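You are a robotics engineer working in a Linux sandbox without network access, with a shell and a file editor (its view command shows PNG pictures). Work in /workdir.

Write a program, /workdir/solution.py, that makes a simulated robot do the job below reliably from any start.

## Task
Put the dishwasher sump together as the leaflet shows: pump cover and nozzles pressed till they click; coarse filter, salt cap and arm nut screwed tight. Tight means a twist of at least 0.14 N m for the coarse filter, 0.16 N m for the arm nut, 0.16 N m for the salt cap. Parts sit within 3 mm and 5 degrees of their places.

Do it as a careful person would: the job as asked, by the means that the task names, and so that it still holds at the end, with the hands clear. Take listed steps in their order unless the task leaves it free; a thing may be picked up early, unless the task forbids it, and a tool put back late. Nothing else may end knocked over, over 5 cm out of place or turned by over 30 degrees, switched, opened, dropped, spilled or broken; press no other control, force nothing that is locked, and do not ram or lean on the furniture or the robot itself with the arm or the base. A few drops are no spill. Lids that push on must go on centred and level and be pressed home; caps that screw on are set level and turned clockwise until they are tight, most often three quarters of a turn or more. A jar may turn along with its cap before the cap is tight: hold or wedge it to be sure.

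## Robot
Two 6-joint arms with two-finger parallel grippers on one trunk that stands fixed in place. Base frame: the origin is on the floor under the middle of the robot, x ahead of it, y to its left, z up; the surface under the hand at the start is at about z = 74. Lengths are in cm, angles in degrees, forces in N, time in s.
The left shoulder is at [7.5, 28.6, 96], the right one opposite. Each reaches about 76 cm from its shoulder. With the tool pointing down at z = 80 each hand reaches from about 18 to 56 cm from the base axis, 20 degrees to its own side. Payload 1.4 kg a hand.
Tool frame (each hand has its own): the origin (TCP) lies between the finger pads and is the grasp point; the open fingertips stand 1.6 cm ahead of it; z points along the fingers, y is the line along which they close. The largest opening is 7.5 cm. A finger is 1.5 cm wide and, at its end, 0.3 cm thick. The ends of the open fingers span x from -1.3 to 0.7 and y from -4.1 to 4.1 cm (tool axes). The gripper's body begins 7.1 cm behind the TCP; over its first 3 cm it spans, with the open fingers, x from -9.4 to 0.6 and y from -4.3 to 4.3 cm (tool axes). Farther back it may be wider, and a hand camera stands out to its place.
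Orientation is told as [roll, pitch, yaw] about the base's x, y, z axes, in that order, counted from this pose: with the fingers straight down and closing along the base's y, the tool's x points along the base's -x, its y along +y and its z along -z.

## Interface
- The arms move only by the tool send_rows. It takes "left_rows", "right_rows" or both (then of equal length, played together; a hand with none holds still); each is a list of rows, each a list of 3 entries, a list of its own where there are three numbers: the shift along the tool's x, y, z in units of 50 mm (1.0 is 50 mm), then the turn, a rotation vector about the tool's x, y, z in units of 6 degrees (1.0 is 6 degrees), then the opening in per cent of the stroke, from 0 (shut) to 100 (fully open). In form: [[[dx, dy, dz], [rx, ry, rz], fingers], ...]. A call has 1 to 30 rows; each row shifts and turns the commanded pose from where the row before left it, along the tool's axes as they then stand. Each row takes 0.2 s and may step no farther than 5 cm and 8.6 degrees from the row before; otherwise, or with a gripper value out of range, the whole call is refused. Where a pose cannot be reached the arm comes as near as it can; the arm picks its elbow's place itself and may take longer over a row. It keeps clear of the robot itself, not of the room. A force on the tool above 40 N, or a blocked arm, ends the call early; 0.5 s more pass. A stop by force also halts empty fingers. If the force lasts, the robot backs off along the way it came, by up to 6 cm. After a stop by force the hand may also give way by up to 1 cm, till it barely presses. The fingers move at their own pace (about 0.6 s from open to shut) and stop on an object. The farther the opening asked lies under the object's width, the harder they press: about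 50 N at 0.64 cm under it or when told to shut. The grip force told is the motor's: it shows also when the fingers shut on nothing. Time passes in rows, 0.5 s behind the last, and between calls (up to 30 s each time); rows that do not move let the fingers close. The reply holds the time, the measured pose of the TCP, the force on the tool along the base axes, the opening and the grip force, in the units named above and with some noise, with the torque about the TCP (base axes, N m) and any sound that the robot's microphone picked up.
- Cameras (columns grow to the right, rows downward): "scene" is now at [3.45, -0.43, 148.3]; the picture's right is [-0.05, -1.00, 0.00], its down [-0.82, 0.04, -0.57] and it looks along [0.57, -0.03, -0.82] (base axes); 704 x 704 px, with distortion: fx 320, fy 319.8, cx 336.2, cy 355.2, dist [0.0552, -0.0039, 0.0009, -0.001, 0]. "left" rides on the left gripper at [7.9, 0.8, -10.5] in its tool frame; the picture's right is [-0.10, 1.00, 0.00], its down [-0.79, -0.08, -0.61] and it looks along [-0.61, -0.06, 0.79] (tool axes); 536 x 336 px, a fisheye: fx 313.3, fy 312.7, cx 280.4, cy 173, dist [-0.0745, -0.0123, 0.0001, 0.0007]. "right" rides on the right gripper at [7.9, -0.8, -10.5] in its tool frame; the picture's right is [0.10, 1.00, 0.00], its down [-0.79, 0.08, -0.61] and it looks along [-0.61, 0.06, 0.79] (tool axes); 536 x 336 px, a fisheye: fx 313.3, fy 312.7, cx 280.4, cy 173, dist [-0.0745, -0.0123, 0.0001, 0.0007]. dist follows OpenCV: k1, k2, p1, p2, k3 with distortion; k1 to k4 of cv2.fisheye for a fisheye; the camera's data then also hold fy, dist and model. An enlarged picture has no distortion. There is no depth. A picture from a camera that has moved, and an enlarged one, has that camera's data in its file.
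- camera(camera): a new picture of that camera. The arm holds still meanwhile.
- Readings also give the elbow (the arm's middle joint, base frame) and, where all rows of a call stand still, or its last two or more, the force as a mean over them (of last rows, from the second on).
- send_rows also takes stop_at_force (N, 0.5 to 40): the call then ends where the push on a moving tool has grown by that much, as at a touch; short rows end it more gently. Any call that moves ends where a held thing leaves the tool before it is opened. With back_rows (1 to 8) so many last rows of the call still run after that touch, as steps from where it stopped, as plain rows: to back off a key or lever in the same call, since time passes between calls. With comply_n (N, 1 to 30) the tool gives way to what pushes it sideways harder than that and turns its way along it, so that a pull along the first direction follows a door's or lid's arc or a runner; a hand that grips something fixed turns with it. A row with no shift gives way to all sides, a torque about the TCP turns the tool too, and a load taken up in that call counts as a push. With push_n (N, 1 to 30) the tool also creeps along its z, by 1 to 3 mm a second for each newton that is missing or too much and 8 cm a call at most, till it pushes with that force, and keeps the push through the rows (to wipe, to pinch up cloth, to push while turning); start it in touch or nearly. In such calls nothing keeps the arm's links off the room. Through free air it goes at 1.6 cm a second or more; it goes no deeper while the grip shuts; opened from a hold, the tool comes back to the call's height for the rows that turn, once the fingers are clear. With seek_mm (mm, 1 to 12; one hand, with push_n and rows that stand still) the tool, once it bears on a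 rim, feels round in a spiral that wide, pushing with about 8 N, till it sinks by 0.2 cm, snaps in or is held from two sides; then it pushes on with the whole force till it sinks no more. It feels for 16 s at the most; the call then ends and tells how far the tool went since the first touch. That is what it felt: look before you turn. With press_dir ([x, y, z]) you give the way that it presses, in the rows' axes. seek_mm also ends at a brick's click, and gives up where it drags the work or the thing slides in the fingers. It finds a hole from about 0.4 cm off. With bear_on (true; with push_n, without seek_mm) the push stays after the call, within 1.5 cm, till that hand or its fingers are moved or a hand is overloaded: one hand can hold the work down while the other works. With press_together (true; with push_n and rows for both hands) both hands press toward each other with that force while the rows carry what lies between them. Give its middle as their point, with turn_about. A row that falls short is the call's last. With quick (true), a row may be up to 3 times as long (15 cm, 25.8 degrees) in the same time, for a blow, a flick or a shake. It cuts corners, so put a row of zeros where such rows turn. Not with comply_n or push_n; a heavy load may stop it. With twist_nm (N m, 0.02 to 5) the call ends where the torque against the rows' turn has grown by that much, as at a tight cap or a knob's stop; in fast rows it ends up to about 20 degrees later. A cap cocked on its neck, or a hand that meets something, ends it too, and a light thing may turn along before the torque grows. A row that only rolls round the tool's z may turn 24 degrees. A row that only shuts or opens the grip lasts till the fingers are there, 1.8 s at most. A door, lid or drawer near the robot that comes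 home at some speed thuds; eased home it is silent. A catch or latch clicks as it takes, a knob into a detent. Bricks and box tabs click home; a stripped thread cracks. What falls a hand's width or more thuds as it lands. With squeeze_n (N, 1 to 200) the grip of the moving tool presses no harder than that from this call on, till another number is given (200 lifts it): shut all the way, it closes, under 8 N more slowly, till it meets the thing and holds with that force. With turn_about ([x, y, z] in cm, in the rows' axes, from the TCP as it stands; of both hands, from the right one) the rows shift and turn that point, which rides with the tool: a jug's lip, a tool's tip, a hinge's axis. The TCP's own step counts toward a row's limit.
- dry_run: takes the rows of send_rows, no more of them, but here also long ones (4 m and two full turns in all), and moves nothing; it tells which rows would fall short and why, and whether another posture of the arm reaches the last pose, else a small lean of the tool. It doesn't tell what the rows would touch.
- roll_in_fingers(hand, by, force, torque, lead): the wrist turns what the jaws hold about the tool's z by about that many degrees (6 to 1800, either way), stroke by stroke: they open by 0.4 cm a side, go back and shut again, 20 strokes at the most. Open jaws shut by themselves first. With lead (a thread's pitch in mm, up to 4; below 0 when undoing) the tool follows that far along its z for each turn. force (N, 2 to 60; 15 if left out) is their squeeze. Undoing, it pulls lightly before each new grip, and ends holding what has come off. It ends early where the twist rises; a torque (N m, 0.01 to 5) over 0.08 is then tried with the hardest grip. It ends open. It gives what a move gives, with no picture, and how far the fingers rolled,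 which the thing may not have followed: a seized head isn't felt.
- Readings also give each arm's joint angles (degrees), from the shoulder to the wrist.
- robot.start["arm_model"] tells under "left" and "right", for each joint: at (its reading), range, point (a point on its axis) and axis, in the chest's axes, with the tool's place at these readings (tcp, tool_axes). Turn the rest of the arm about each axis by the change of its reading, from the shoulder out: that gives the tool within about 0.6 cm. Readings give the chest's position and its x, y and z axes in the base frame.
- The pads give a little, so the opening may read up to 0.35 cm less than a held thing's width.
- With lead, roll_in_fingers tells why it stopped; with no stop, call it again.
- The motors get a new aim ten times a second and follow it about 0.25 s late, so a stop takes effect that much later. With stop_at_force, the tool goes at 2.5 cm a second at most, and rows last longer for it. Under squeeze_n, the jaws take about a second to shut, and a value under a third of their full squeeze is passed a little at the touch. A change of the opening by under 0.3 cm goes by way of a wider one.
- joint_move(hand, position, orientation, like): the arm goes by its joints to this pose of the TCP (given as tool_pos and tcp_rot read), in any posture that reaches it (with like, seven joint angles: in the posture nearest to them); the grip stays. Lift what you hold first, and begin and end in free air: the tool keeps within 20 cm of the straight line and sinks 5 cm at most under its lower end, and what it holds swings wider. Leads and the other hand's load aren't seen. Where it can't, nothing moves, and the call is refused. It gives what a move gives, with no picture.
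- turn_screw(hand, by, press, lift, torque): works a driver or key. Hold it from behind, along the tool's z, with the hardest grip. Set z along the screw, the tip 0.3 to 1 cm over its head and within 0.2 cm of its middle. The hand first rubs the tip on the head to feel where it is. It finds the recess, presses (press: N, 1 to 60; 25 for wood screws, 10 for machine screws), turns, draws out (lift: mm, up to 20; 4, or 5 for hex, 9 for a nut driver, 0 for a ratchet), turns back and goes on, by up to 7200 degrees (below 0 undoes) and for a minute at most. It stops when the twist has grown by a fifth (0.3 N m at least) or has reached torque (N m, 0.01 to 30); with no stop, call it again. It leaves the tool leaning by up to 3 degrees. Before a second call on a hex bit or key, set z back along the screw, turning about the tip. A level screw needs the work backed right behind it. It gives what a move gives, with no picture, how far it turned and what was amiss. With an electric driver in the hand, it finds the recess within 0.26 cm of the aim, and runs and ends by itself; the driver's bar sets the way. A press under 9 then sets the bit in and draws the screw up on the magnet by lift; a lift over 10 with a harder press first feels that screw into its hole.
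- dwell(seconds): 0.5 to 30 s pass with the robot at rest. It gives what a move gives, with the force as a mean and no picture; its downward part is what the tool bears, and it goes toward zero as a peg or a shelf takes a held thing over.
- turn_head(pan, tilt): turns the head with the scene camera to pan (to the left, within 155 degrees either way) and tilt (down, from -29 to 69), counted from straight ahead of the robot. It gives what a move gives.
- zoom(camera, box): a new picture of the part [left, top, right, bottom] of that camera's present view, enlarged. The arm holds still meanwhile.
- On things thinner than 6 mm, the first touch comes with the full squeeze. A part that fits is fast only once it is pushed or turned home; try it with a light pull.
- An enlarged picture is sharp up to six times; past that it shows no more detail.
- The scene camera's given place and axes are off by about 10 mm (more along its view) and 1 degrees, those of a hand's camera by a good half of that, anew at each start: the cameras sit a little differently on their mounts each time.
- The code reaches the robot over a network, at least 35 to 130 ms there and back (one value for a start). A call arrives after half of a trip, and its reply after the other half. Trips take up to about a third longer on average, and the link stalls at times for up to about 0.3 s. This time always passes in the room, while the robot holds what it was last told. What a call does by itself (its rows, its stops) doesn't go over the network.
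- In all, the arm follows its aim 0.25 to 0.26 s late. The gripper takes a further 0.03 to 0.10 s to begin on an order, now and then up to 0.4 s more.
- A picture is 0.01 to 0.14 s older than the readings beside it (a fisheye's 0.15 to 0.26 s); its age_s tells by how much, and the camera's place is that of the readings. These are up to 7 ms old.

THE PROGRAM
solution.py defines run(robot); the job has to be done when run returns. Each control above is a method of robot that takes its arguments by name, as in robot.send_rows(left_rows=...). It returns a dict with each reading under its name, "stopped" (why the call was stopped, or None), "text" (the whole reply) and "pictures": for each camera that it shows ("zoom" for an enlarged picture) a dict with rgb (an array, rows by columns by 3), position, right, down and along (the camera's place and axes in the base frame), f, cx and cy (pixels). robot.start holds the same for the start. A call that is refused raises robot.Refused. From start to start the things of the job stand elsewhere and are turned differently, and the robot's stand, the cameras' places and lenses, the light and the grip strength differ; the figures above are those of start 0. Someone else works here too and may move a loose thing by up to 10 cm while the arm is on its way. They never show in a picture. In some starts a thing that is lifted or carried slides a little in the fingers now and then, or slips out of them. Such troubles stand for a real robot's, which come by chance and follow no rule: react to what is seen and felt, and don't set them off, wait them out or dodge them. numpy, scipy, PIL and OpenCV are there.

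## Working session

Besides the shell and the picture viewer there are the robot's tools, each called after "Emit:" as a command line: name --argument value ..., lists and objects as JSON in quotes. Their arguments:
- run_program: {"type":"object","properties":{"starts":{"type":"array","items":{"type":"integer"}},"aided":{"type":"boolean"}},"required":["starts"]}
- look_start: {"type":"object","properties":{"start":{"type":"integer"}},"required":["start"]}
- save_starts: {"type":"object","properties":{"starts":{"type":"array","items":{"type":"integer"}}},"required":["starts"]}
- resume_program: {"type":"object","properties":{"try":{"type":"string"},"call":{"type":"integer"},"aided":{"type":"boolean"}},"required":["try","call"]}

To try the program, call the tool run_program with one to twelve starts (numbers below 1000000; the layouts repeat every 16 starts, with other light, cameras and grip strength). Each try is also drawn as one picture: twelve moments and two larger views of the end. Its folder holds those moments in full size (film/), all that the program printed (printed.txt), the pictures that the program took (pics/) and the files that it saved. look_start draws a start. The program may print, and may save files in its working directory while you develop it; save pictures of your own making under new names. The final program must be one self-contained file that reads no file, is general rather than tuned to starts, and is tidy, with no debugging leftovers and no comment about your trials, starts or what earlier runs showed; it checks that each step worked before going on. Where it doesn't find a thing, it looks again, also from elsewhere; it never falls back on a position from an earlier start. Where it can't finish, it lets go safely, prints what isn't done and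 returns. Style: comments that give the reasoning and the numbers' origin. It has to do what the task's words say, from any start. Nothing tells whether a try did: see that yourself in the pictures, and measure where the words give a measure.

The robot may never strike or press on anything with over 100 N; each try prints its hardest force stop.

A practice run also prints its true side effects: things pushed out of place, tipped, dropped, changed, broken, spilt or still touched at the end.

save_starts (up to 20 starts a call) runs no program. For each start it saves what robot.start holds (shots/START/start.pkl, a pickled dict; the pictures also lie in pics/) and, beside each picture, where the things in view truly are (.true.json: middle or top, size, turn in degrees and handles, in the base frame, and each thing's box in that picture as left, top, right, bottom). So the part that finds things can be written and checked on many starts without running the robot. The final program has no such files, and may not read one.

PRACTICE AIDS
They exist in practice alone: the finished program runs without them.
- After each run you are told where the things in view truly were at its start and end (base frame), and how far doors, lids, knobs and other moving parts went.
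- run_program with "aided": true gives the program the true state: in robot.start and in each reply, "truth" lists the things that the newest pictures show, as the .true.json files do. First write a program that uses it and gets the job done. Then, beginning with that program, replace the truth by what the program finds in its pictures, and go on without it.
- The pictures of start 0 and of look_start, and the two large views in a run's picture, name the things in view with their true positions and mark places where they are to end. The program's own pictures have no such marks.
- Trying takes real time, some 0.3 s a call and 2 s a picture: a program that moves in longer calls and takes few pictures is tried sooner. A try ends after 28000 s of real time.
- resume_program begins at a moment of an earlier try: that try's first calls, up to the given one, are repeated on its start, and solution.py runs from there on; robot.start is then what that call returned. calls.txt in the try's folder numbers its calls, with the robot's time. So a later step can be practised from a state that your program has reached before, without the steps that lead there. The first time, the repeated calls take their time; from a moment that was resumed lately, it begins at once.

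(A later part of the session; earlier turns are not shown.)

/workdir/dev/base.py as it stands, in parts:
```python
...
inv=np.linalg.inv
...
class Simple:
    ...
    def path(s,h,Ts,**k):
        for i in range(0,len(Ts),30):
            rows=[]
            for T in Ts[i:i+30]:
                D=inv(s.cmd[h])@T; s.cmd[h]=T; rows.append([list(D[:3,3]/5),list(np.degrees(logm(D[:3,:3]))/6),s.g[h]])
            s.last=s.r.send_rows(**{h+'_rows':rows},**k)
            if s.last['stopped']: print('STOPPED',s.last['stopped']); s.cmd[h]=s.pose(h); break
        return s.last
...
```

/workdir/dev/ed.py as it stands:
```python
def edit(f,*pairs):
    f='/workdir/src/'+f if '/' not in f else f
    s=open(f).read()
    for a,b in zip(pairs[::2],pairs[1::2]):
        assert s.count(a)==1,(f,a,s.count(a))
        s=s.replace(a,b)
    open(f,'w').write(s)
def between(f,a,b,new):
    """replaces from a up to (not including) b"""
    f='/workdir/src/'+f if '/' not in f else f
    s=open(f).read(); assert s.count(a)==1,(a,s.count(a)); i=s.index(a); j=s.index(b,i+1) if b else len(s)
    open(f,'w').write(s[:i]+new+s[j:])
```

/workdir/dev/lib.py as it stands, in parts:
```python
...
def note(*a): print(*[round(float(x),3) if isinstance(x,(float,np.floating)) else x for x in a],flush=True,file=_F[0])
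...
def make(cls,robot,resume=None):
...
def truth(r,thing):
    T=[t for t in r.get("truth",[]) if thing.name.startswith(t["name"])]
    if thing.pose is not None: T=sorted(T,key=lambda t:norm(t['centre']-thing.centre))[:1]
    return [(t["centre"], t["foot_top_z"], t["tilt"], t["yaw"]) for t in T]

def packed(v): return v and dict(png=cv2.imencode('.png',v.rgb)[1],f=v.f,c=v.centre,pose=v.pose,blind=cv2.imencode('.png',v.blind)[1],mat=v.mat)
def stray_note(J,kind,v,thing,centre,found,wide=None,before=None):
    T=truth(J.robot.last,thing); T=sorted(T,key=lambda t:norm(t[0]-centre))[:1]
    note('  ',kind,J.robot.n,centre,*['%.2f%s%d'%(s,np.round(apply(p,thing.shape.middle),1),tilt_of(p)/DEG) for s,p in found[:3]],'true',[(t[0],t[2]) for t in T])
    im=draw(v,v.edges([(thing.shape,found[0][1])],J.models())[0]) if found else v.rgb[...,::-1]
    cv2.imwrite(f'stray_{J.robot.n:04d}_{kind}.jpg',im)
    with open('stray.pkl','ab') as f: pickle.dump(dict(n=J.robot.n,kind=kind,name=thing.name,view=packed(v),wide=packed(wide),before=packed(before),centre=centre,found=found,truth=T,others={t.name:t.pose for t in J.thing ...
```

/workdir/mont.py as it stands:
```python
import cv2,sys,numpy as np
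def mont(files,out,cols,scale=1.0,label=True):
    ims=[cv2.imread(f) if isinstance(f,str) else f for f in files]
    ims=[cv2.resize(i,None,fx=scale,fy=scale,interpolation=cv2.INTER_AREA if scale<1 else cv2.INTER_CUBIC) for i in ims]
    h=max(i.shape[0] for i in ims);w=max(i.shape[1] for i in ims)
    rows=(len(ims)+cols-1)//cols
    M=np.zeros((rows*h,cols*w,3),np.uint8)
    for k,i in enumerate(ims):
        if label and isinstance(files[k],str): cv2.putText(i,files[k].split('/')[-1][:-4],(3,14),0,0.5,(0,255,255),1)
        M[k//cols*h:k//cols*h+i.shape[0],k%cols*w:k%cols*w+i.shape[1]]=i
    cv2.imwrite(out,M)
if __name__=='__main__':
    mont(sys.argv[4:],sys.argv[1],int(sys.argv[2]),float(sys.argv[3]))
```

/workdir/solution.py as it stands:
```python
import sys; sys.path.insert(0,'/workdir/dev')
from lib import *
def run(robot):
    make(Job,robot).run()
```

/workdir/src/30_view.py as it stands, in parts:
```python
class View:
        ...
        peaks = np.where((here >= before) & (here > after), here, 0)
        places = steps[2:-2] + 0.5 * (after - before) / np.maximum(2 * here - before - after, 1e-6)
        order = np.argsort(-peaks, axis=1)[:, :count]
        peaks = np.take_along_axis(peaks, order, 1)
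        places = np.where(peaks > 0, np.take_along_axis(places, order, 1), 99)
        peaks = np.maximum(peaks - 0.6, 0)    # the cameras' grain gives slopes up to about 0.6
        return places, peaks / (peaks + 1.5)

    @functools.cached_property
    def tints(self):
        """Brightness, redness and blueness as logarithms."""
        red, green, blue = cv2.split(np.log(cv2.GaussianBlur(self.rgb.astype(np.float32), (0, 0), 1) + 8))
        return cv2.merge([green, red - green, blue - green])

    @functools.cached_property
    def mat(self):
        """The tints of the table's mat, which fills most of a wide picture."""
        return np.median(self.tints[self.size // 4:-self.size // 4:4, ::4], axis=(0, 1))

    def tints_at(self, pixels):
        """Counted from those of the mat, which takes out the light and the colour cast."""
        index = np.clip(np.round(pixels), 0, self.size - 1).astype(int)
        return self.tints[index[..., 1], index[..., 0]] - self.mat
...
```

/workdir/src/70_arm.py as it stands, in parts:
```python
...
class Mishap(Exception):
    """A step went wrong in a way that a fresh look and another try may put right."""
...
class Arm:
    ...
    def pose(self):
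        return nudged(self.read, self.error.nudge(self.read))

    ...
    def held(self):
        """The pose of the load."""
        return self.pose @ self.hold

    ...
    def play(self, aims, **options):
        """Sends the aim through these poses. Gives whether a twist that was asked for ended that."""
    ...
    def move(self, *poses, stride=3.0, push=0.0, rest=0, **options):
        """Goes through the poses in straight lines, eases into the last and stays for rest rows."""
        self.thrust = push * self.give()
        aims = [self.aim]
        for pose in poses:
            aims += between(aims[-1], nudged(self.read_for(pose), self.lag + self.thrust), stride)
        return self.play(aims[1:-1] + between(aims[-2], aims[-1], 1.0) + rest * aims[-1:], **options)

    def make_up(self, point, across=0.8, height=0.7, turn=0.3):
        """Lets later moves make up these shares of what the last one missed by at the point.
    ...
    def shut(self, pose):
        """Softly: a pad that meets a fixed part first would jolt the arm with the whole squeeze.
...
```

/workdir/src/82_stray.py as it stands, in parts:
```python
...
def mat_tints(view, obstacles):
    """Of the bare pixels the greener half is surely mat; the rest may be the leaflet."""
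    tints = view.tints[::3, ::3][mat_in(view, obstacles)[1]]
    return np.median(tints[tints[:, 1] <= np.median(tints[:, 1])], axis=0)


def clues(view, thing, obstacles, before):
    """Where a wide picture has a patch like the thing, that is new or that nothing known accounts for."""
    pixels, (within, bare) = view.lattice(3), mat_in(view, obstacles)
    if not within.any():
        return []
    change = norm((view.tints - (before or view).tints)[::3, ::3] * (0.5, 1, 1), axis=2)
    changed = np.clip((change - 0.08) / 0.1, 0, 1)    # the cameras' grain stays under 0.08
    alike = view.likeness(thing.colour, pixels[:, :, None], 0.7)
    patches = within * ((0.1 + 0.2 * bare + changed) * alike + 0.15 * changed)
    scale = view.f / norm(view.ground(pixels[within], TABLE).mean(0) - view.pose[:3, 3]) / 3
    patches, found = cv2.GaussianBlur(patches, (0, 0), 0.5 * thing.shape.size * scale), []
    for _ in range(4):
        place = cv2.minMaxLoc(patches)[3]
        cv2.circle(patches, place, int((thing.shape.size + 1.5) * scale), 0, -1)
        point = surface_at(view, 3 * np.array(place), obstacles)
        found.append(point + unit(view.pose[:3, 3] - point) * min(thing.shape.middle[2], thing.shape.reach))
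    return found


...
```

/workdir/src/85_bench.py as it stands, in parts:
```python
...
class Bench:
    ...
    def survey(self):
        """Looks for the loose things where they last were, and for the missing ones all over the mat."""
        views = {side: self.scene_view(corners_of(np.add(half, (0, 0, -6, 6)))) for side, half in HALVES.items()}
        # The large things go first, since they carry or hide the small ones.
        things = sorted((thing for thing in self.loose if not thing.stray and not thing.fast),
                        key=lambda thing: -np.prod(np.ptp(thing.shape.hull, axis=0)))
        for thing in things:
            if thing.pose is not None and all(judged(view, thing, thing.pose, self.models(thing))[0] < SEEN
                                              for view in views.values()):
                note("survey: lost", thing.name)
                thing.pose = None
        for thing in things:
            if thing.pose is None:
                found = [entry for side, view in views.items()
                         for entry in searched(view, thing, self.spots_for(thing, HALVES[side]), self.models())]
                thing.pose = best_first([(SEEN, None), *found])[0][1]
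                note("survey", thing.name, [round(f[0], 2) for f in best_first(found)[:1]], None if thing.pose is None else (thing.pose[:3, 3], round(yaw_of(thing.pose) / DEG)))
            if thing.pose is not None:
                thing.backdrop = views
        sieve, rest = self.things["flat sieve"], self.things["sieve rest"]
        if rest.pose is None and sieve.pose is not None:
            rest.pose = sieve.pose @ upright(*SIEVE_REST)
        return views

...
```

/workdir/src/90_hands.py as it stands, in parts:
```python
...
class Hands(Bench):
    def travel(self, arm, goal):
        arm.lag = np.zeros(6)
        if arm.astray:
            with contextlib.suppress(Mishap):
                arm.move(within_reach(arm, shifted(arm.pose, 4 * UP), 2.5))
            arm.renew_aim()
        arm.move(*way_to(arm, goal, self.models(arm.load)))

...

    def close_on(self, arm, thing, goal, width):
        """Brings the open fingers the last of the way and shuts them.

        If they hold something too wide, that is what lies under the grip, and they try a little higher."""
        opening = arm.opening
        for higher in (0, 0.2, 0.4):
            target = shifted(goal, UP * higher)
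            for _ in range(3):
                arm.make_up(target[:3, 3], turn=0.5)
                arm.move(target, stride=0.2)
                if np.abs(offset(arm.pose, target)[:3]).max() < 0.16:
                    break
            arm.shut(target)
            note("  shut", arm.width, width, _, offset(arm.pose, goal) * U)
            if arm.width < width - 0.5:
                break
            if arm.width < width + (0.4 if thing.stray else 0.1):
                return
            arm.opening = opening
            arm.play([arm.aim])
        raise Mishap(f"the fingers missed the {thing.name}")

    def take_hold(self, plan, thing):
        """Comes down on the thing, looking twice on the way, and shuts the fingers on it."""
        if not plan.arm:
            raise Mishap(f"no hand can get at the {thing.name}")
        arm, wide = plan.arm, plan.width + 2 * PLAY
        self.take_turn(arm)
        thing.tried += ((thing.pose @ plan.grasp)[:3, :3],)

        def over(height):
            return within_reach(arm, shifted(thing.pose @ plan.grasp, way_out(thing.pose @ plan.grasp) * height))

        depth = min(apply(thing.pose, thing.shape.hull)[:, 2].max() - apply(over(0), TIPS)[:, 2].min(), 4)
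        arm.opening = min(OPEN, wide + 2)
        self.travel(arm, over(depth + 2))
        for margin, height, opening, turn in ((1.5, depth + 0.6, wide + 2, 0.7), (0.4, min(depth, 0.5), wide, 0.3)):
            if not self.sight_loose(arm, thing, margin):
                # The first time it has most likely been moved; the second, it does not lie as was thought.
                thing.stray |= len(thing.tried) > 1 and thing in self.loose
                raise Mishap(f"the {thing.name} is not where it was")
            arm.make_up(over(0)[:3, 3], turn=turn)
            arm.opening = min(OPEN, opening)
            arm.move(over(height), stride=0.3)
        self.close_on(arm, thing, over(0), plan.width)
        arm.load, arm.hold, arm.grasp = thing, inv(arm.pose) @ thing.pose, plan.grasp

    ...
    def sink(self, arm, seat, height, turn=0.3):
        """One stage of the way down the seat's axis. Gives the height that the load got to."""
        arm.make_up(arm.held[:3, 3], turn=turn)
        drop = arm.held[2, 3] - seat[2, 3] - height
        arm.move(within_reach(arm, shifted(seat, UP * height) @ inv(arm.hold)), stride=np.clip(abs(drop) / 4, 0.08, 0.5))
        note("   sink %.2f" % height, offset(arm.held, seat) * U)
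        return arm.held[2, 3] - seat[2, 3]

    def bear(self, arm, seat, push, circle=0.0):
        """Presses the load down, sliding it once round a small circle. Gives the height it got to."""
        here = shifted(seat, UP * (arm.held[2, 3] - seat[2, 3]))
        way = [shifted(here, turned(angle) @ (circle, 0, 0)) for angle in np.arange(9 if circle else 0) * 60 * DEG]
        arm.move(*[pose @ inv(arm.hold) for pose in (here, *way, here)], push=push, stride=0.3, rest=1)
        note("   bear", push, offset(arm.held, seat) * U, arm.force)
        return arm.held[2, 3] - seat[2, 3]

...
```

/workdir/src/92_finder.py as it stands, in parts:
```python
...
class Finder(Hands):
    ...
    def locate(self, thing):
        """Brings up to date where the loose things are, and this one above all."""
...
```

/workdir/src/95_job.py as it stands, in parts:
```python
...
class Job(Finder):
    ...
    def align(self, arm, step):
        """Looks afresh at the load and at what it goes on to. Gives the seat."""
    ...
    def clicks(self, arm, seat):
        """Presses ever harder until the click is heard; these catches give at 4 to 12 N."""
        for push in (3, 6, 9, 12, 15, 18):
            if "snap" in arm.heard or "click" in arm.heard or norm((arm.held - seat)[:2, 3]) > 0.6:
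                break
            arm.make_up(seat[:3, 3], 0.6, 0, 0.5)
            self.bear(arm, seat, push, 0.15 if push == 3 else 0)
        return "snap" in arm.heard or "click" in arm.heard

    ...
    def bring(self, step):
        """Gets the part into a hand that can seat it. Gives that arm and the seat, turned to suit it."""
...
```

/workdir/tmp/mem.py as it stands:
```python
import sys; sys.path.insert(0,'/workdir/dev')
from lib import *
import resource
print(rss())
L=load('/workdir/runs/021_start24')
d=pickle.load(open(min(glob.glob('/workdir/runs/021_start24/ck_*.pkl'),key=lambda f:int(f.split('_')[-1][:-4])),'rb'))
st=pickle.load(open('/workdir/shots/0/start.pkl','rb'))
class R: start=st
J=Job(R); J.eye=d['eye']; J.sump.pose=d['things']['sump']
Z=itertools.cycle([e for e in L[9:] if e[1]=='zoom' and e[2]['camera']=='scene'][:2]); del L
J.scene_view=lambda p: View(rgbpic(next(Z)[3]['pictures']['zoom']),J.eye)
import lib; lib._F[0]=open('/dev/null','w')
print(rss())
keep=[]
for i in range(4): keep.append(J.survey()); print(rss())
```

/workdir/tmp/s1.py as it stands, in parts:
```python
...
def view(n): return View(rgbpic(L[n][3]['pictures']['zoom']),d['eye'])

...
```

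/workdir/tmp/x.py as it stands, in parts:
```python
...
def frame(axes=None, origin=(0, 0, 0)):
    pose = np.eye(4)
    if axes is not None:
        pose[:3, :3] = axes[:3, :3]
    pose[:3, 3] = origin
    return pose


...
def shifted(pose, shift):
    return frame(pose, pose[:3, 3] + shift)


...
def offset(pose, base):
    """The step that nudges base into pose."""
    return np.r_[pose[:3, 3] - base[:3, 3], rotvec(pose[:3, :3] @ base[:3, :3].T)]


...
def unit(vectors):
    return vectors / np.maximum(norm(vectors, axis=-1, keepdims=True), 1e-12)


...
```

```bash
cd /workdir && python - <<'E'
import sys; sys.path.insert(0,'dev')
from ed import *
edit('85_bench.py',"                thing.backdrop = views\n","                thing.backdrop = {side: view.thumbnail for side, view in views.items()}\n")
edit('30_view.py','''    @functools.cached_property
    def mat(self):''','''    @functools.cached_property
    def thumbnail(self):
        """The tints of every third pixel."""
        return self.tints[::3, ::3].copy()

    @functools.cached_property
    def mat(self):''')
edit('82_stray.py',"view.tints[::3, ::3][mat_in","view.thumbnail[mat_in",
"    change = norm((view.tints - (before or view).tints)[::3, ::3] * (0.5, 1, 1), axis=2)\n",
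"    change = 0 if before is None else norm((view.thumbnail - before) * (0.5, 1, 1), axis=2)\n")
edit('/workdir/dev/lib.py',"before=packed(before)","before=before")
between('90_hands.py',"    def close_on","    def take_hold",'''    def close_on(self, arm, thing, goal, width):
        """Brings the open fingers the last of the way and shuts them, again if the hand jumps at that.

        If they hold something too wide, that is what lies under the grip, and they try a little higher."""
        opening = arm.opening
        for _ in range(4):
            for _ in range(3):
                arm.make_up(goal[:3, 3], turn=0.5)
                arm.move(goal, stride=0.2)
                if np.abs(offset(arm.pose, goal)[:3]).max() < 0.16:
                    break
            arm.shut(goal)
            note("  shut", arm.width, width, _, offset(arm.pose, goal) * U)
            if arm.width < width - 0.5:
                break
            if arm.width > width + (0.4 if thing.stray else 0.1):
                goal = shifted(goal, 0.2 * UP)
            elif thing.fast or abs(arm.pose[2, 3] - goal[2, 3]) < 0.3:
                return
            arm.opening = opening
            arm.play([arm.aim])
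        raise Mishap(f"the fingers missed the {thing.name}")

''')
edit('95_job.py',"(3, 6, 9, 12, 15, 18)","(3, 6, 9, 12, 15)")
E
sed -i 's/keep.append(J.survey())/J.survey()/' tmp/mem.py; python tmp/mem.py; python tmp/fake.py 5; python dev/build.py; cp -r src tmp/src_022
```

```text
(80, 80)
(110, 111)
(162, 320)
(157, 320)
(157, 320)
(157, 320)
The sump is put together.
5 1328.9999999999948 664 201
unused []
undefined ['trouble']
long [(586, 123), (587, 124), (877, 125), (903, 122), (1272, 121), (1630, 121), (1956, 123), (2012, 121)] 2114 lines
```

Emit:
run_program --starts '[96,97,99,106,107,109,110,111]'

```text
start 96: the program ran to its end; ended at 1700 s after 996 calls; force stops 0; side effects: none; picture: runs/022_start96/film.png
truly, at the start (base frame, cm): pump impeller middle [50.5, -33.1, 76.3], turned -122.0 degrees; valve ball middle [42.4, -45.9, 76.0], turned -32.0 degrees; flat sieve middle [38.6, 21.3, 76.0], turned -75.0 degrees; fine filter middle [61.1, 14.2, 77.0], turned -69.0 degrees; thrust ring middle [47.6, -37.7, 75.7], turned -122.0 degrees; nozzle arm middle [61.9, -36.5, 75.0], turned -97.0 degrees; pump cover middle [54.2, 32.6, 75.5], turned -100.0 degrees; coarse filter middle [69.3, 22.9, 77.6], turned -91.0 degrees; arm nut middle [44.9, -42.1, 76.0], turned -122.0 degrees; yellow nozzle middle [39.8, -37.8, 75.6], turned -122.0 degrees; green nozzle middle [45.2, -29.4, 75.6], turned -122.0 degrees; green nozzle middle [37.2, -42.0, 75.6], turned -122.0 degrees; yellow nozzle middle [42.5, -33.6, 75.6], turned -122.0 degrees; salt cap middle [69.5, -41.3, 74.9], turned -96.0 degrees; peg board middle [44.6, -37.8, 74.9], turned -122.0 degrees; sieve rest middle [38.3, 22.5, 74.7], turned -75.0 degrees
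truly, at the end (base frame, cm): pump impeller middle [51.2, 1.8, 76.2], turned -80.0 degrees; valve ball middle [45.4, 2.5, 76.5], turned 9.0 degrees; flat sieve middle [49.0, -4.1, 79.8], turned -90.0 degrees; fine filter middle [48.5, -4.5, 78.4], turned -98.0 degrees; thrust ring middle [50.8, -10.8, 83.4], turned -78.0 degrees; nozzle arm middle [50.8, -10.8, 84.8], turned -88.0 degrees; pump cover middle [51.2, 1.8, 77.3], turned -90.0 degrees; coarse filter middle [48.5, -4.5, 79.7], turned 80.0 degrees; arm nut middle [50.8, -10.8, 86.7], turned -52.0 degrees; yellow nozzle middle [51.1, -19.3, 85.4], turned -86.0 degrees; green nozzle middle [50.7, -6.0, 85.4], turned -99.0 degrees; green nozzle middle [51.0, -15.6, 85.5], turned -85.0 degrees; yellow nozzle middle [50.6, -2.3, 85.4], turned -83.0 degrees; salt cap middle [45.0, -17.8, 80.2], turned 155.0 degrees; marker ball middle [42.0, 55.0, 76.5], turned -90.0 degrees; brass thumb nut middle [44.5, 49.5, 75.7], turned -90.0 degrees
The sump is put together.

start 97: the program ran to its end; ended at 1802 s after 1029 calls; force stops 0; side effects: none; picture: runs/022_start97/film.png
truly, at the start (base frame, cm): pump impeller middle [38.2, -27.7, 76.3], turned -54.0 degrees; valve ball middle [47.1, -40.0, 76.0], turned 36.0 degrees; flat sieve middle [39.1, 18.4, 76.0], turned -80.0 degrees; fine filter middle [56.9, 11.4, 77.0], turned -103.0 degrees; thrust ring middle [41.3, -32.1, 75.7], turned -54.0 degrees; nozzle arm middle [60.3, -36.1, 75.0], turned -68.0 degrees; pump cover middle [60.2, 35.3, 75.5], turned -88.0 degrees; coarse filter middle [56.9, 19.6, 77.6], turned -60.0 degrees; arm nut middle [44.4, -36.3, 76.0], turned -54.0 degrees; yellow nozzle middle [38.6, -39.4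, 75.6], turned -54.0 degrees; green nozzle middle [32.7, -31.3, 75.6], turned -54.0 degrees; green nozzle middle [41.5, -43.4, 75.6], turned -54.0 degrees; yellow nozzle middle [35.7, -35.3, 75.6], turned -54.0 degrees; salt cap middle [69.7, -50.4, 74.9], turned -90.0 degrees; sieve rest middle [38.8, 19.7, 74.7], turned -80.0 degrees; peg board middle [40.4, -35.0, 74.9], turned -54.0 degrees
truly, at the end (base frame, cm): pump impeller middle [51.2, 1.8, 76.2], turned -24.0 degrees; valve ball middle [45.4, 2.5, 76.5], turned 72.0 degrees; flat sieve middle [49.0, -4.0, 79.8], turned -90.0 degrees; fine filter middle [48.5, -4.5, 78.4], turned -112.0 degrees; thrust ring middle [50.8, -10.8, 83.4], turned -27.0 degrees; nozzle arm middle [50.8, -10.8, 84.8], turned -92.0 degrees; pump cover middle [51.2, 1.8, 77.3], turned -88.0 degrees; coarse filter middle [48.5, -4.5, 79.7], turned 170.0 degrees; arm nut middle [50.8, -10.8, 86.7], turned 6.0 degrees; yellow nozzle middle [50.5, -19.3, 85.4], turned -32.0 degrees; green nozzle middle [50.6, -15.6, 85.4], turned -52.0 degrees; green nozzle middle [51.0, -6.0, 85.4], turned -5.0 degrees; yellow nozzle middle [51.1, -2.3, 85.4], turned 24.0 degrees; salt cap middle [45.0, -17.8, 80.2], turned 160.0 degrees; marker ball middle [42.0, 55.0, 76.5], turned -90.0 degrees; brass thumb nut middle [44.5, 49.5, 75.7], turned -90.0 degrees
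Setback: the nozzle arm does not go on.
The sump is put together.

start 99: the program ran to its end; ended at 2294 s after 1169 calls; force stops 0; side effects: none; picture: runs/022_start99/film.png
truly, at the start (base frame, cm): pump impeller middle [38.3, -30.4, 76.3], turned -84.0 degrees; valve ball middle [39.8, -45.5, 76.0], turned 6.0 degrees; flat sieve middle [38.2, 20.3, 76.0], turned -104.0 degrees; fine filter middle [60.7, 15.3, 77.0], turned -93.0 degrees; thrust ring middle [38.8, -35.8, 75.7], turned -84.0 degrees; nozzle arm middle [64.8, -34.7, 75.0], turned -86.0 degrees; pump cover middle [73.0, 21.4, 75.5], turned -105.0 degrees; coarse filter middle [56.6, 23.4, 77.6], turned -72.0 degrees; arm nut middle [39.3, -40.9, 76.0], turned -84.0 degrees; yellow nozzle middle [32.8, -40.7, 75.6], turned -84.0 degrees; green nozzle middle [31.8, -30.7, 75.6], turned -84.0 degrees; green nozzle middle [33.3, -45.7, 75.6], turned -84.0 degrees; yellow nozzle middle [32.3, -35.7, 75.6], turned -84.0 degrees; salt cap middle [66.6, -51.8, 74.9], turned -72.0 degrees; peg board middle [36.5, -37.8, 74.9], turned -84.0 degrees; sieve rest middle [38.5, 21.5, 74.7], turned -104.0 degrees
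truly, at the end (base frame, cm): pump impeller middle [51.2, 1.8, 76.2], turned -26.0 degrees; valve ball middle [45.4, 2.5, 76.5], turned 36.0 degrees; flat sieve middle [49.1, -4.0, 79.8], turned -90.0 degrees; fine filter middle [48.5, -4.5, 78.4], turned -113.0 degrees; thrust ring middle [50.8, -10.8, 83.4], turned -64.0 degrees; nozzle arm middle [50.8, -10.8, 84.8], turned -129.0 degrees; pump cover middle [51.2, 1.8, 77.3], turned -92.0 degrees; coarse filter middle [48.5, -4.5, 79.7], turned 79.0 degrees; arm nut middle [50.8, -10.8, 86.7], turned -15.0 degrees; yellow nozzle middle [32.7, -40.7, 75.6], turned -84.0 degrees; green nozzle middle [53.8, -7.0, 85.4], turned -44.0 degrees; green nozzle middle [47.8, -14.6, 85.4], turned -87.0 degrees; yellow nozzle middle [28.6, -3.4, 74.8], turned -42.0 degrees; salt cap middle [45.0, -17.8, 80.2], turned 136.0 degrees; peg board middle [36.5, -37.8, 74.9], turned -84.0 degrees; marker ball middle [42.0, 55.0, 76.5], turned -90.0 degrees
Setback: the right arm fell short: out of reach.
Setback: the yellow nozzle 1 is not where it was.
solution.py:198: RuntimeWarning: divide by zero encountered in scalar divide
  cosine = (r0 + (r1 - r0) * (eye[2] - z0) / (z1 - z0)) / np.hypot(eye[0] - x, eye[1] - y)
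Setback: the right arm fell short: out of reach.
Setback: the left arm fell short: out of reach.
Setback: the yellow nozzle 1 did not stay where it was put.
Setback: the fingers missed the yellow nozzle 1.
Setback: the left arm fell short: out of reach.
Setback: the left arm fell short: out of reach.
Not done: yellow nozzle 1, yellow nozzle 2, laying the nozzle arm along the sump

start 106: the program ran to its end; ended at 1622 s after 938 calls; force stops 0; side effects: none; picture: runs/022_start106/film.png
truly, at the start (base frame, cm): pump impeller middle [41.2, -30.1, 76.3], turned -82.0 degrees; valve ball middle [43.3, -45.1, 76.0], turned 8.0 degrees; flat sieve middle [38.2, 23.4, 76.0], turned -59.0 degrees; fine filter middle [64.0, 10.0, 77.0], turned -84.0 degrees; thrust ring middle [41.9, -35.4, 75.7], turned -82.0 degrees; nozzle arm middle [57.4, -34.9, 75.0], turned -91.0 degrees; pump cover middle [62.3, 31.1, 75.5], turned -85.0 degrees; coarse filter middle [65.1, 17.9, 77.6], turned -104.0 degrees; arm nut middle [42.7, -40.6, 76.0], turned -82.0 degrees; yellow nozzle middle [36.1, -40.6, 75.6], turned -82.0 degrees; green nozzle middle [34.7, -30.7, 75.6], turned -82.0 degrees; green nozzle middle [36.8, -45.5, 75.6], turned -82.0 degrees; yellow nozzle middle [35.4, -35.6, 75.6], turned -82.0 degrees; salt cap middle [72.6, -47.6, 74.9], turned -106.0 degrees; sieve rest middle [37.5, 24.5, 74.7], turned -59.0 degrees; peg board middle [39.7, -37.5, 74.9], turned -82.0 degrees
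truly, at the end (base frame, cm): pump impeller middle [51.2, 1.8, 76.2], turned -41.0 degrees; valve ball middle [45.4, 2.5, 76.5], turned 49.0 degrees; flat sieve middle [49.1, -4.0, 79.8], turned -90.0 degrees; fine filter middle [48.5, -4.6, 78.4], turned -105.0 degrees; thrust ring middle [50.8, -10.8, 83.4], turned -44.0 degrees; nozzle arm middle [50.8, -10.8, 84.8], turned -90.0 degrees; pump cover middle [51.2, 1.8, 77.3], turned -89.0 degrees; coarse filter middle [48.5, -4.5, 79.7], turned 79.0 degrees; arm nut middle [50.8, -10.8, 86.7], turned -14.0 degrees; yellow nozzle middle [50.9, -2.3, 85.4], turned -39.0 degrees; green nozzle middle [50.7, -15.6, 85.5], turned -65.0 degrees; green nozzle middle [50.8, -6.0, 85.4], turned -30.0 degrees; yellow nozzle middle [50.7, -19.3, 85.4], turned -56.0 degrees; salt cap middle [45.0, -17.8, 80.2], turned 132.0 degrees; peg board middle [39.6, -37.5, 74.9], turned -82.0 degrees; marker ball middle [42.0, 55.0, 76.5], turned -90.0 degrees
The sump is put together.

start 107: the program ran to its end; ended at 1714 s after 980 calls; force stops 0; side effects: none; picture: runs/022_start107/film.png
truly, at the start (base frame, cm): pump impeller middle [35.2, -29.8, 76.3], turned -53.0 degrees; valve ball middle [44.4, -42.0, 76.0], turned 37.0 degrees; flat sieve middle [42.5, 22.0, 76.0], turned -120.0 degrees; fine filter middle [62.1, 9.1, 77.0], turned -93.0 degrees; thrust ring middle [38.5, -34.1, 75.7], turned -53.0 degrees; nozzle arm middle [62.2, -35.5, 75.0], turned -103.0 degrees; pump cover middle [60.6, 28.2, 75.5], turned -62.0 degrees; coarse filter middle [69.1, 23.8, 77.6], turned -105.0 degrees; arm nut middle [41.6, -38.3, 76.0], turned -53.0 degrees; yellow nozzle middle [35.9, -41.5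, 75.6], turned -53.0 degrees; green nozzle middle [29.9, -33.5, 75.6], turned -53.0 degrees; green nozzle middle [38.9, -45.5, 75.6], turned -53.0 degrees; yellow nozzle middle [32.9, -37.5, 75.6], turned -53.0 degrees; salt cap middle [51.8, -53.7, 74.9], turned -94.0 degrees; sieve rest middle [43.1, 23.1, 74.7], turned -120.0 degrees; peg board middle [37.6, -37.1, 74.9], turned -53.0 degrees
truly, at the end (base frame, cm): pump impeller middle [51.2, 1.8, 76.2], turned 36.0 degrees; valve ball middle [45.4, 2.5, 76.5], turned 86.0 degrees; flat sieve middle [49.1, -4.0, 79.8], turned -90.0 degrees; fine filter middle [48.6, -4.5, 78.4], turned -117.0 degrees; thrust ring middle [50.8, -10.8, 83.4], turned -28.0 degrees; nozzle arm middle [50.8, -10.8, 84.8], turned -90.0 degrees; pump cover middle [51.2, 1.8, 77.3], turned -92.0 degrees; coarse filter middle [48.5, -4.5, 79.7], turned 79.0 degrees; arm nut middle [50.8, -10.8, 86.7], turned 6.0 degrees; yellow nozzle middle [50.8, -19.3, 85.4], turned -23.0 degrees; green nozzle middle [50.8, -15.6, 85.4], turned -34.0 degrees; green nozzle middle [50.8, -6.0, 85.4], turned 6.0 degrees; yellow nozzle middle [50.8, -2.3, 85.4], turned 54.0 degrees; salt cap middle [45.0, -17.8, 80.2], turned 164.0 degrees; peg board middle [37.5, -37.1, 74.9], turned -53.0 degrees; marker ball middle [42.0, 55.0, 76.5], turned -90.0 degrees
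The sump is put together.

start 109: the program ran to its end; ended at 1632 s after 915 calls; force stops 0; side effects: none; picture: runs/022_start109/film.png
truly, at the start (base frame, cm): pump impeller middle [48.0, -29.8, 76.3], turned -108.0 degrees; valve ball middle [43.4, -44.3, 76.0], turned -18.0 degrees; flat sieve middle [38.3, 18.9, 76.0], turned -81.0 degrees; fine filter middle [64.2, 10.0, 77.0], turned -61.0 degrees; thrust ring middle [46.3, -34.9, 75.7], turned -108.0 degrees; nozzle arm middle [62.7, -28.0, 75.0], turned -120.0 degrees; pump cover middle [56.1, 27.6, 75.5], turned -109.0 degrees; coarse filter middle [52.0, 15.1, 77.6], turned -89.0 degrees; arm nut middle [44.8, -39.9, 76.0], turned -108.0 degrees; yellow nozzle middle [38.8, -37.1, 75.6], turned -108.0 degrees; green nozzle middle [41.9, -27.5, 75.6], turned -108.0 degrees; green nozzle middle [37.3, -41.8, 75.6], turned -108.0 degrees; yellow nozzle middle [40.3, -32.3, 75.6], turned -108.0 degrees; salt cap middle [64.1, -45.4, 74.9], turned -69.0 degrees; brass thumb nut middle [44.5, 49.5, 75.7], turned -90.0 degrees; marker ball middle [42.0, 55.0, 76.5], turned -90.0 degrees
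truly, at the end (base frame, cm): pump impeller middle [51.2, 1.8, 76.2], turned -70.0 degrees; valve ball middle [45.4, 2.5, 76.5], turned 10.0 degrees; flat sieve middle [49.0, -4.0, 79.8], turned -90.0 degrees; fine filter middle [48.5, -4.5, 78.4], turned -82.0 degrees; thrust ring middle [50.8, -10.8, 83.4], turned -81.0 degrees; nozzle arm middle [50.8, -10.8, 84.8], turned -90.0 degrees; pump cover middle [51.2, 1.8, 77.3], turned -90.0 degrees; coarse filter middle [48.5, -4.5, 79.7], turned 79.0 degrees; arm nut middle [50.8, -10.8, 86.7], turned -49.0 degrees; yellow nozzle middle [50.8, -19.3, 85.4], turned -96.0 degrees; green nozzle middle [50.8, -6.0, 85.4], turned -90.0 degrees; green nozzle middle [50.8, -15.6, 85.4], turned -69.0 degrees; yellow nozzle middle [50.8, -2.3, 85.4], turned -77.0 degrees; salt cap middle [45.0, -17.8, 80.2], turned 170.0 degrees; marker ball middle [42.0, 55.0, 76.5], turned -90.0 degrees; brass thumb nut middle [44.5, 49.5, 75.7], turned -90.0 degrees
The sump is put together.

start 110: the program ran to its end; ended at 1665 s after 964 calls; force stops 0; side effects: none; picture: runs/022_start110/film.png
truly, at the start (base frame, cm): pump impeller middle [38.9, -31.5, 76.3], turned -53.0 degrees; valve ball middle [48.1, -43.6, 76.0], turned 37.0 degrees; flat sieve middle [37.2, 18.1, 76.0], turned -92.0 degrees; fine filter middle [49.4, 15.9, 77.0], turned -104.0 degrees; thrust ring middle [42.1, -35.8, 75.7], turned -53.0 degrees; nozzle arm middle [56.6, -35.8, 75.0], turned -91.0 degrees; pump cover middle [58.4, 30.1, 75.5], turned -104.0 degrees; coarse filter middle [65.0, 21.2, 77.6], turned -101.0 degrees; arm nut middle [45.3, -40.0, 76.0], turned -53.0 degrees; yellow nozzle middle [39.6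, -43.2, 75.6], turned -53.0 degrees; green nozzle middle [33.5, -35.2, 75.6], turned -53.0 degrees; green nozzle middle [42.6, -47.2, 75.6], turned -53.0 degrees; yellow nozzle middle [36.5, -39.2, 75.6], turned -53.0 degrees; salt cap middle [58.6, -56.0, 74.9], turned -73.0 degrees; peg board middle [41.2, -38.8, 74.9], turned -53.0 degrees; sieve rest middle [37.2, 19.4, 74.7], turned -92.0 degrees
truly, at the end (base frame, cm): pump impeller middle [51.2, 1.8, 76.2], turned -23.0 degrees; valve ball middle [45.4, 2.5, 76.5], turned 58.0 degrees; flat sieve middle [49.1, -4.0, 79.8], turned -90.0 degrees; fine filter middle [48.5, -4.6, 78.4], turned -122.0 degrees; thrust ring middle [50.8, -10.8, 83.4], turned -10.0 degrees; nozzle arm middle [50.8, -10.8, 84.8], turned -88.0 degrees; pump cover middle [51.2, 1.8, 77.3], turned -88.0 degrees; coarse filter middle [48.5, -4.5, 79.7], turned 80.0 degrees; arm nut middle [50.8, -10.8, 86.7], turned 18.0 degrees; yellow nozzle middle [51.0, -19.3, 85.4], turned -15.0 degrees; green nozzle middle [50.9, -15.6, 85.4], turned -23.0 degrees; green nozzle middle [50.7, -6.0, 85.4], turned -3.0 degrees; yellow nozzle middle [50.6, -2.3, 85.4], turned -10.0 degrees; salt cap middle [45.0, -17.8, 80.2], turned 178.0 degrees; marker ball middle [42.0, 55.0, 76.5], turned -90.0 degrees; brass thumb nut middle [44.5, 49.5, 75.7], turned -90.0 degrees
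Setback: the yellow nozzle 1 does not sit right.
The sump is put together.

start 111: the program ran to its end; ended at 1891 s after 1095 calls; force stops 0; side effects: none; picture: runs/022_start111/film.png
truly, at the start (base frame, cm): pump impeller middle [47.4, -31.0, 76.3], turned -80.0 degrees; valve ball middle [50.0, -46.0, 76.0], turned 10.0 degrees; flat sieve middle [37.2, 24.2, 76.0], turned -86.0 degrees; fine filter middle [64.8, 5.7, 77.0], turned -81.0 degrees; thrust ring middle [48.3, -36.3, 75.7], turned -80.0 degrees; nozzle arm middle [57.6, -34.9, 75.0], turned -91.0 degrees; pump cover middle [70.1, 26.9, 75.5], turned -124.0 degrees; coarse filter middle [59.1, 23.6, 77.6], turned -130.0 degrees; arm nut middle [49.2, -41.5, 76.0], turned -80.0 degrees; yellow nozzle middle [42.6, -41.7, 75.6], turned -80.0 degrees; green nozzle middle [40.9, -31.9, 75.6], turned -80.0 degrees; green nozzle middle [43.5, -46.6, 75.6], turned -80.0 degrees; yellow nozzle middle [41.8, -36.8, 75.6], turned -80.0 degrees; salt cap middle [73.6, -43.2, 74.9], turned -105.0 degrees; sieve rest middle [37.1, 25.4, 74.7], turned -86.0 degrees; peg board middle [46.1, -38.6, 74.9], turned -80.0 degrees
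truly, at the end (base frame, cm): pump impeller middle [51.2, 1.8, 76.2], turned -40.0 degrees; valve ball middle [45.4, 2.5, 76.5], turned 30.0 degrees; flat sieve middle [49.0, -4.1, 79.8], turned -90.0 degrees; fine filter middle [48.5, -4.5, 78.4], turned -101.0 degrees; thrust ring middle [50.8, -10.8, 83.4], turned 58.0 degrees; nozzle arm middle [50.8, -10.8, 84.8], turned 88.0 degrees; coarse filter middle [48.5, -4.5, 79.7], turned 80.0 degrees; arm nut middle [50.8, -10.8, 86.7], turned -11.0 degrees; yellow nozzle middle [50.6, -19.3, 85.4], turned -53.0 degrees; green nozzle middle [50.7, -15.6, 85.5], turned -54.0 degrees; green nozzle middle [50.9, -6.0, 85.4], turned -57.0 degrees; yellow nozzle middle [51.0, -2.3, 85.4], turned -41.0 degrees; salt cap middle [45.0, -17.8, 80.2], turned 153.0 degrees; marker ball middle [42.0, 55.0, 76.5], turned -90.0 degrees; brass thumb nut middle [44.5, 49.5, 75.7], turned -90.0 degrees; sieve rest middle [37.2, 25.5, 74.7], turned -86.0 degrees
Setback: the nozzle arm is not where it was.
The sump is put together.
```

```bash
cd /workdir; cp solution.py tmp/sol_022.py; sed -n '1,3p;860,866p' runs/022_start99/calls.txt | cut -c1-250; grep -n -i -E 'reach|joint_move' runs/022_start99/calls.txt | cut -c1-120; ls runs/022_start99/film
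```

```text
1 6.6 s send_rows
2 7.6 s send_rows
3 7.7 s zoom
860 1463.9 s send_rows
861 1465.9 s send_rows
862 1467.8 s send_rows
863 1469.8 s send_rows
864 1472.4 s send_rows
865 1474.1 s send_rows
866 1474.2 s zoom
339:339 586.5 s joint_move
448:448 779.2 s joint_move
753:753 1295.3 s joint_move
890:890 1521.4 s joint_move
966:966 1717.9 s joint_move
1002:1002 1804.2 s joint_move
1150:1150 2211.5 s joint_move
1167:1167 2283.8 s joint_move
00_0s.png
01_75s.png
02_134s.png
03_221s.png
04_356s.png
05_555s.png
06_767s.png
07_998s.png
08_1238s.png
09_1526s.png
10_1879s.png
11_2294s.png
```

View /workdir/runs/022_start99/film.png

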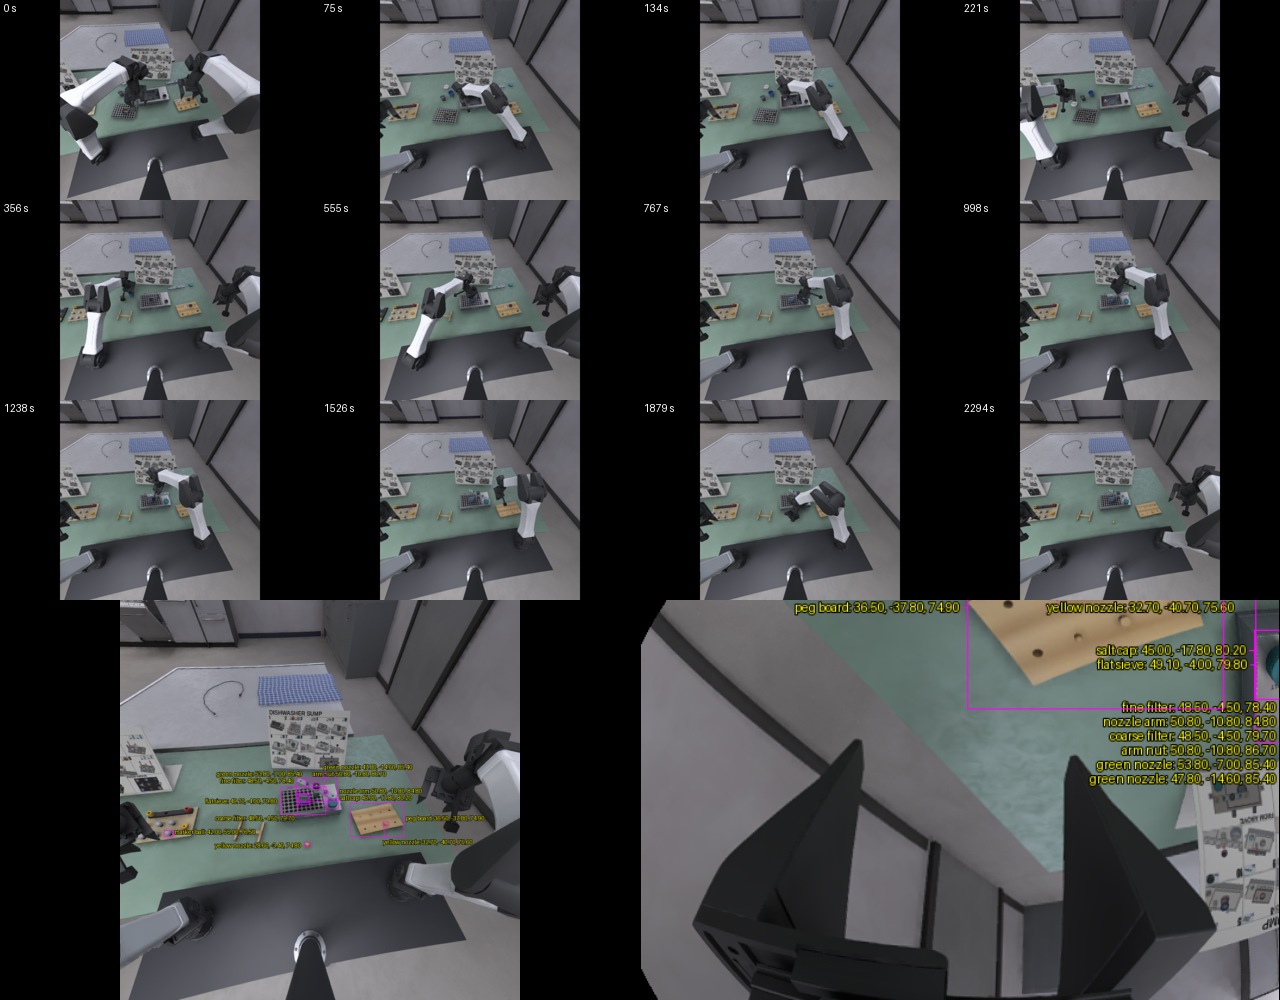

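```bash
cd /workdir && grep CK runs/021_start24/notes.txt | cut -c1-30 | tr '\n' ';'; cat > dev/kick.py <<'E'
import sys; sys.path.insert(0,'/workdir/dev')
from lib import *
def run(robot):
    J=make(Job,robot,resume=('021_start24',CK))
    step=STEPS[-2]; th=J.things[step.part]; J.locate(th); arm,seat=J.bring(step); g=step.gates[0]; home=seat
    J.travel(arm, shifted(seat, UP * (g + 2.6)) @ inv(arm.hold)); seat=J.align(arm,step)
    def tr():
        b=truth(arm.reply,J.bar)[0]; th.pose=arm.held; c=truth(arm.reply,th)[0][0]; hx=50.8+(c[1]+10.8)/np.tan(np.radians(b[3]))
        return c[2]-85,c[0]-hx,b[3]+90,b[2]
    S=lambda: '%.1f/%.1f/%d/%d'%tr()
    for i in range(32):
        kind='ABCD'[i%4]
        for above, turn in ((1.5, 0.8), (0.85, 0.5)):
            if arm.held[2, 3] - seat[2, 3] > g + above + 0.2: J.sink(arm, seat, g + above, turn)
        seat = frame(seat, J.align(arm, step)[:3, 3]); target=seat; out=[]
        inward=unit((J.bar.centre-seat[:3,3])*(1,1,0))
        if kind=='C': target=shifted(seat,1.0*inward)
        J.sink(arm,target,g+.5)
        if kind!='D': J.sink(arm,target,g+.25)
        out+=[offset(arm.held,target)[:2],S()]
        go=lambda T,h,stride: (arm.make_up(arm.held[:3,3]),arm.move(shifted(T,UP*h)@inv(arm.hold),stride=stride))
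        if kind in 'AC': J.sink(arm,target,g-.5)
        if kind=='B': go(target,g-.5,.03)
        if kind=='D': go(target,g-.5,1.0)
        out+=[offset(arm.held,target)[:2],S()]
        if kind=='C':
            J.bear(arm,target,1); arm.move(shifted(seat,UP*(arm.held[2,3]-seat[2,3])-.15*inward)@inv(arm.hold),stride=.12,push=1.5)
        J.bear(arm,seat,2.5,.15); out.append(S()); ok=abs(tr()[1])<.2 and tr()[0]<.55
        print(kind,ok,*out,arm.heard)
        if arm.heard: break
        if abs(tr()[2])>5: arm.move(shifted(frame(seat,home[:3,3]),UP*(arm.held[2,3]-seat[2,3]))@inv(arm.hold),stride=.15,push=2)
        arm.lag=np.zeros(6); arm.move(shifted(arm.pose,UP*1.2),stride=.15); arm.move(shifted(arm.pose,UP*1.2),stride=1)
E

```

```text
CK 9 valve ball t=44 cpu=8 sim;PICK valve ball right 5.241 18;CK 48 pump impeller t=156 cpu=;PICK pump impeller right 2.523;CK 81 pump cover t=222 cpu=39 ;PICK pump cover left 11.095 54;PICK pump cover left 2.198 27.;CK 137 flat sieve t=313 cpu=53;PICK flat sieve left 2.674 30.;CK 183 fine filter t=406 cpu=6;PICK fine filter left 5.637 45;PICK fine filter left 2.512 30;CK 243 coarse filter t=497 cpu;PICK coarse filter left 2.243 ;CK 366 salt cap t=769 cpu=103 ;PICK salt cap right 7.906 48.0;PICK salt cap right 2.044 15.0;CK 472 thrust ring t=956 cpu=1;PICK thrust ring right 4.089 1;CK 512 nozzle arm t=1289 cpu=1;PICK nozzle arm right 1.79 27.;CK 550 arm nut t=1358 cpu=163 ;PICK arm nut right 1.639 21.0 ;CK 774  t=2089 cpu=214 sim=0;CK 779 green nozzle 1 t=2096 c;PICK green nozzle 1 right 4.45;CK 816  t=2161 cpu=225 sim=0;CK 819 green nozzle 2 t=2167 c;PICK green nozzle 2 right 4.39;CK 854  t=2237 cpu=236 sim=0;CK 857 yellow nozzle 1 t=2242 ;PICK yellow nozzle 1 right 4.0;CK 892  t=2307 cpu=246 sim=0;CK 895 yellow nozzle 2 t=2312 ;PICK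 yellow nozzle 2 right 6.5;  BLOCKED 0.7 [0. 0. 0.];  BLOCKED 0.7 [0. 0. 0.];CK 963 laying the nozzle arm a;CK 982 end t=2503 cpu=271 sim=;
```

```bash
cd /workdir && sed -i 's/,CK))/,857))/' dev/kick.py && cp dev/kick.py solution.py
```

```text
(no output)
```

Emit:
resume_program --try "021_start24" --call 857 --aided true

```text
start 24: the program ran to its end; ended at 1658 s after 26 calls; force stops 0; side effects: su nozzle3 is still touched; picture: runs/023_start24/film.png
truly, at the start (base frame, cm): pump impeller middle [43.5, -35.0, 76.3], turned -122.0 degrees; valve ball middle [35.4, -47.9, 76.0], turned -32.0 degrees; flat sieve middle [44.6, 19.8, 76.0], turned -88.0 degrees; fine filter middle [66.8, 13.3, 77.0], turned -110.0 degrees; thrust ring middle [40.6, -39.6, 75.7], turned -122.0 degrees; nozzle arm middle [60.9, -25.6, 75.0], turned -91.0 degrees; pump cover middle [73.4, 22.7, 75.5], turned -81.0 degrees; coarse filter middle [57.3, 14.9, 77.6], turned -124.0 degrees; arm nut middle [37.8, -44.0, 76.0], turned -122.0 degrees; yellow nozzle middle [32.8, -39.7, 75.6], turned -122.0 degrees; green nozzle middle [38.2, -31.3, 75.6], turned -122.0 degrees; green nozzle middle [30.1, -44.0, 75.6], turned -122.0 degrees; yellow nozzle middle [35.5, -35.5, 75.6], turned -122.0 degrees; salt cap middle [69.7, -44.6, 74.9], turned -62.0 degrees; peg board middle [37.5, -39.8, 74.9], turned -122.0 degrees; sieve rest middle [44.6, 21.1, 74.7], turned -88.0 degrees
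truly, at the end (base frame, cm): pump impeller middle [51.2, 1.8, 76.2], turned -73.0 degrees; valve ball middle [45.4, 2.5, 76.5], turned 2.0 degrees; flat sieve middle [49.0, -4.1, 79.8], turned -90.0 degrees; fine filter middle [48.5, -4.5, 78.4], turned -129.0 degrees; thrust ring middle [50.8, -10.8, 83.4], turned -96.0 degrees; nozzle arm middle [50.8, -10.8, 84.9], turned -103.0 degrees; coarse filter middle [48.5, -4.5, 79.7], turned 80.0 degrees; arm nut middle [50.8, -10.8, 86.7], turned -54.0 degrees; yellow nozzle middle [32.8, -39.7, 75.6], turned -122.0 degrees; green nozzle middle [51.9, -6.2, 85.7], turned -105.0 degrees; green nozzle middle [49.7, -15.5, 85.2], turned -83.0 degrees; yellow nozzle middle [50.3, -19.5, 85.7], turned -106.0 degrees; salt cap middle [45.0, -17.8, 80.2], turned 156.0 degrees; peg board middle [37.5, -39.7, 74.9], turned -122.0 degrees; marker ball middle [42.0, 55.0, 76.5], turned -90.0 degrees; brass thumb nut middle [44.5, 49.5, 75.7], turned -90.0 degrees
A False [-0.15 -0.04] 1.3/-0.1/-2/0 [0.21 0.05] 1.1/1.5/-10/0 0.7/1.5/-13/3 snap
```

```bash
cd /workdir && sed -i "s/; home=seat/; home=seat; arm.heard=''/" dev/kick.py && python - <<'E'
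s=open('/workdir/dev/kick.py').read()
s=s.replace("        if abs(tr()[2])>5: arm.move(shifted(frame(seat,home[:3,3]),","        if abs(tr()[2])>4: arm.move(shifted(frame(seat,home[:3,3]+(tr()[1],0,0)),")
s=s.replace("        J.bear(arm,seat,2.5,.15);","        if abs(tr()[1])>1: arm.move(shifted(arm.pose,UP*1.2)); seat=shifted(seat,(-tr()[1]*.6,0,0)); J.sink(arm,seat,1.3); J.sink(arm,seat,.2); out.append('FAR')\n        J.bear(arm,seat,2.5,.15);")
s=s.replace("[:2],S()","[:3],S()")
open('/workdir/dev/kick.py','w').write(s)
E
cp dev/kick.py solution.py
```

```text
(no output)
```

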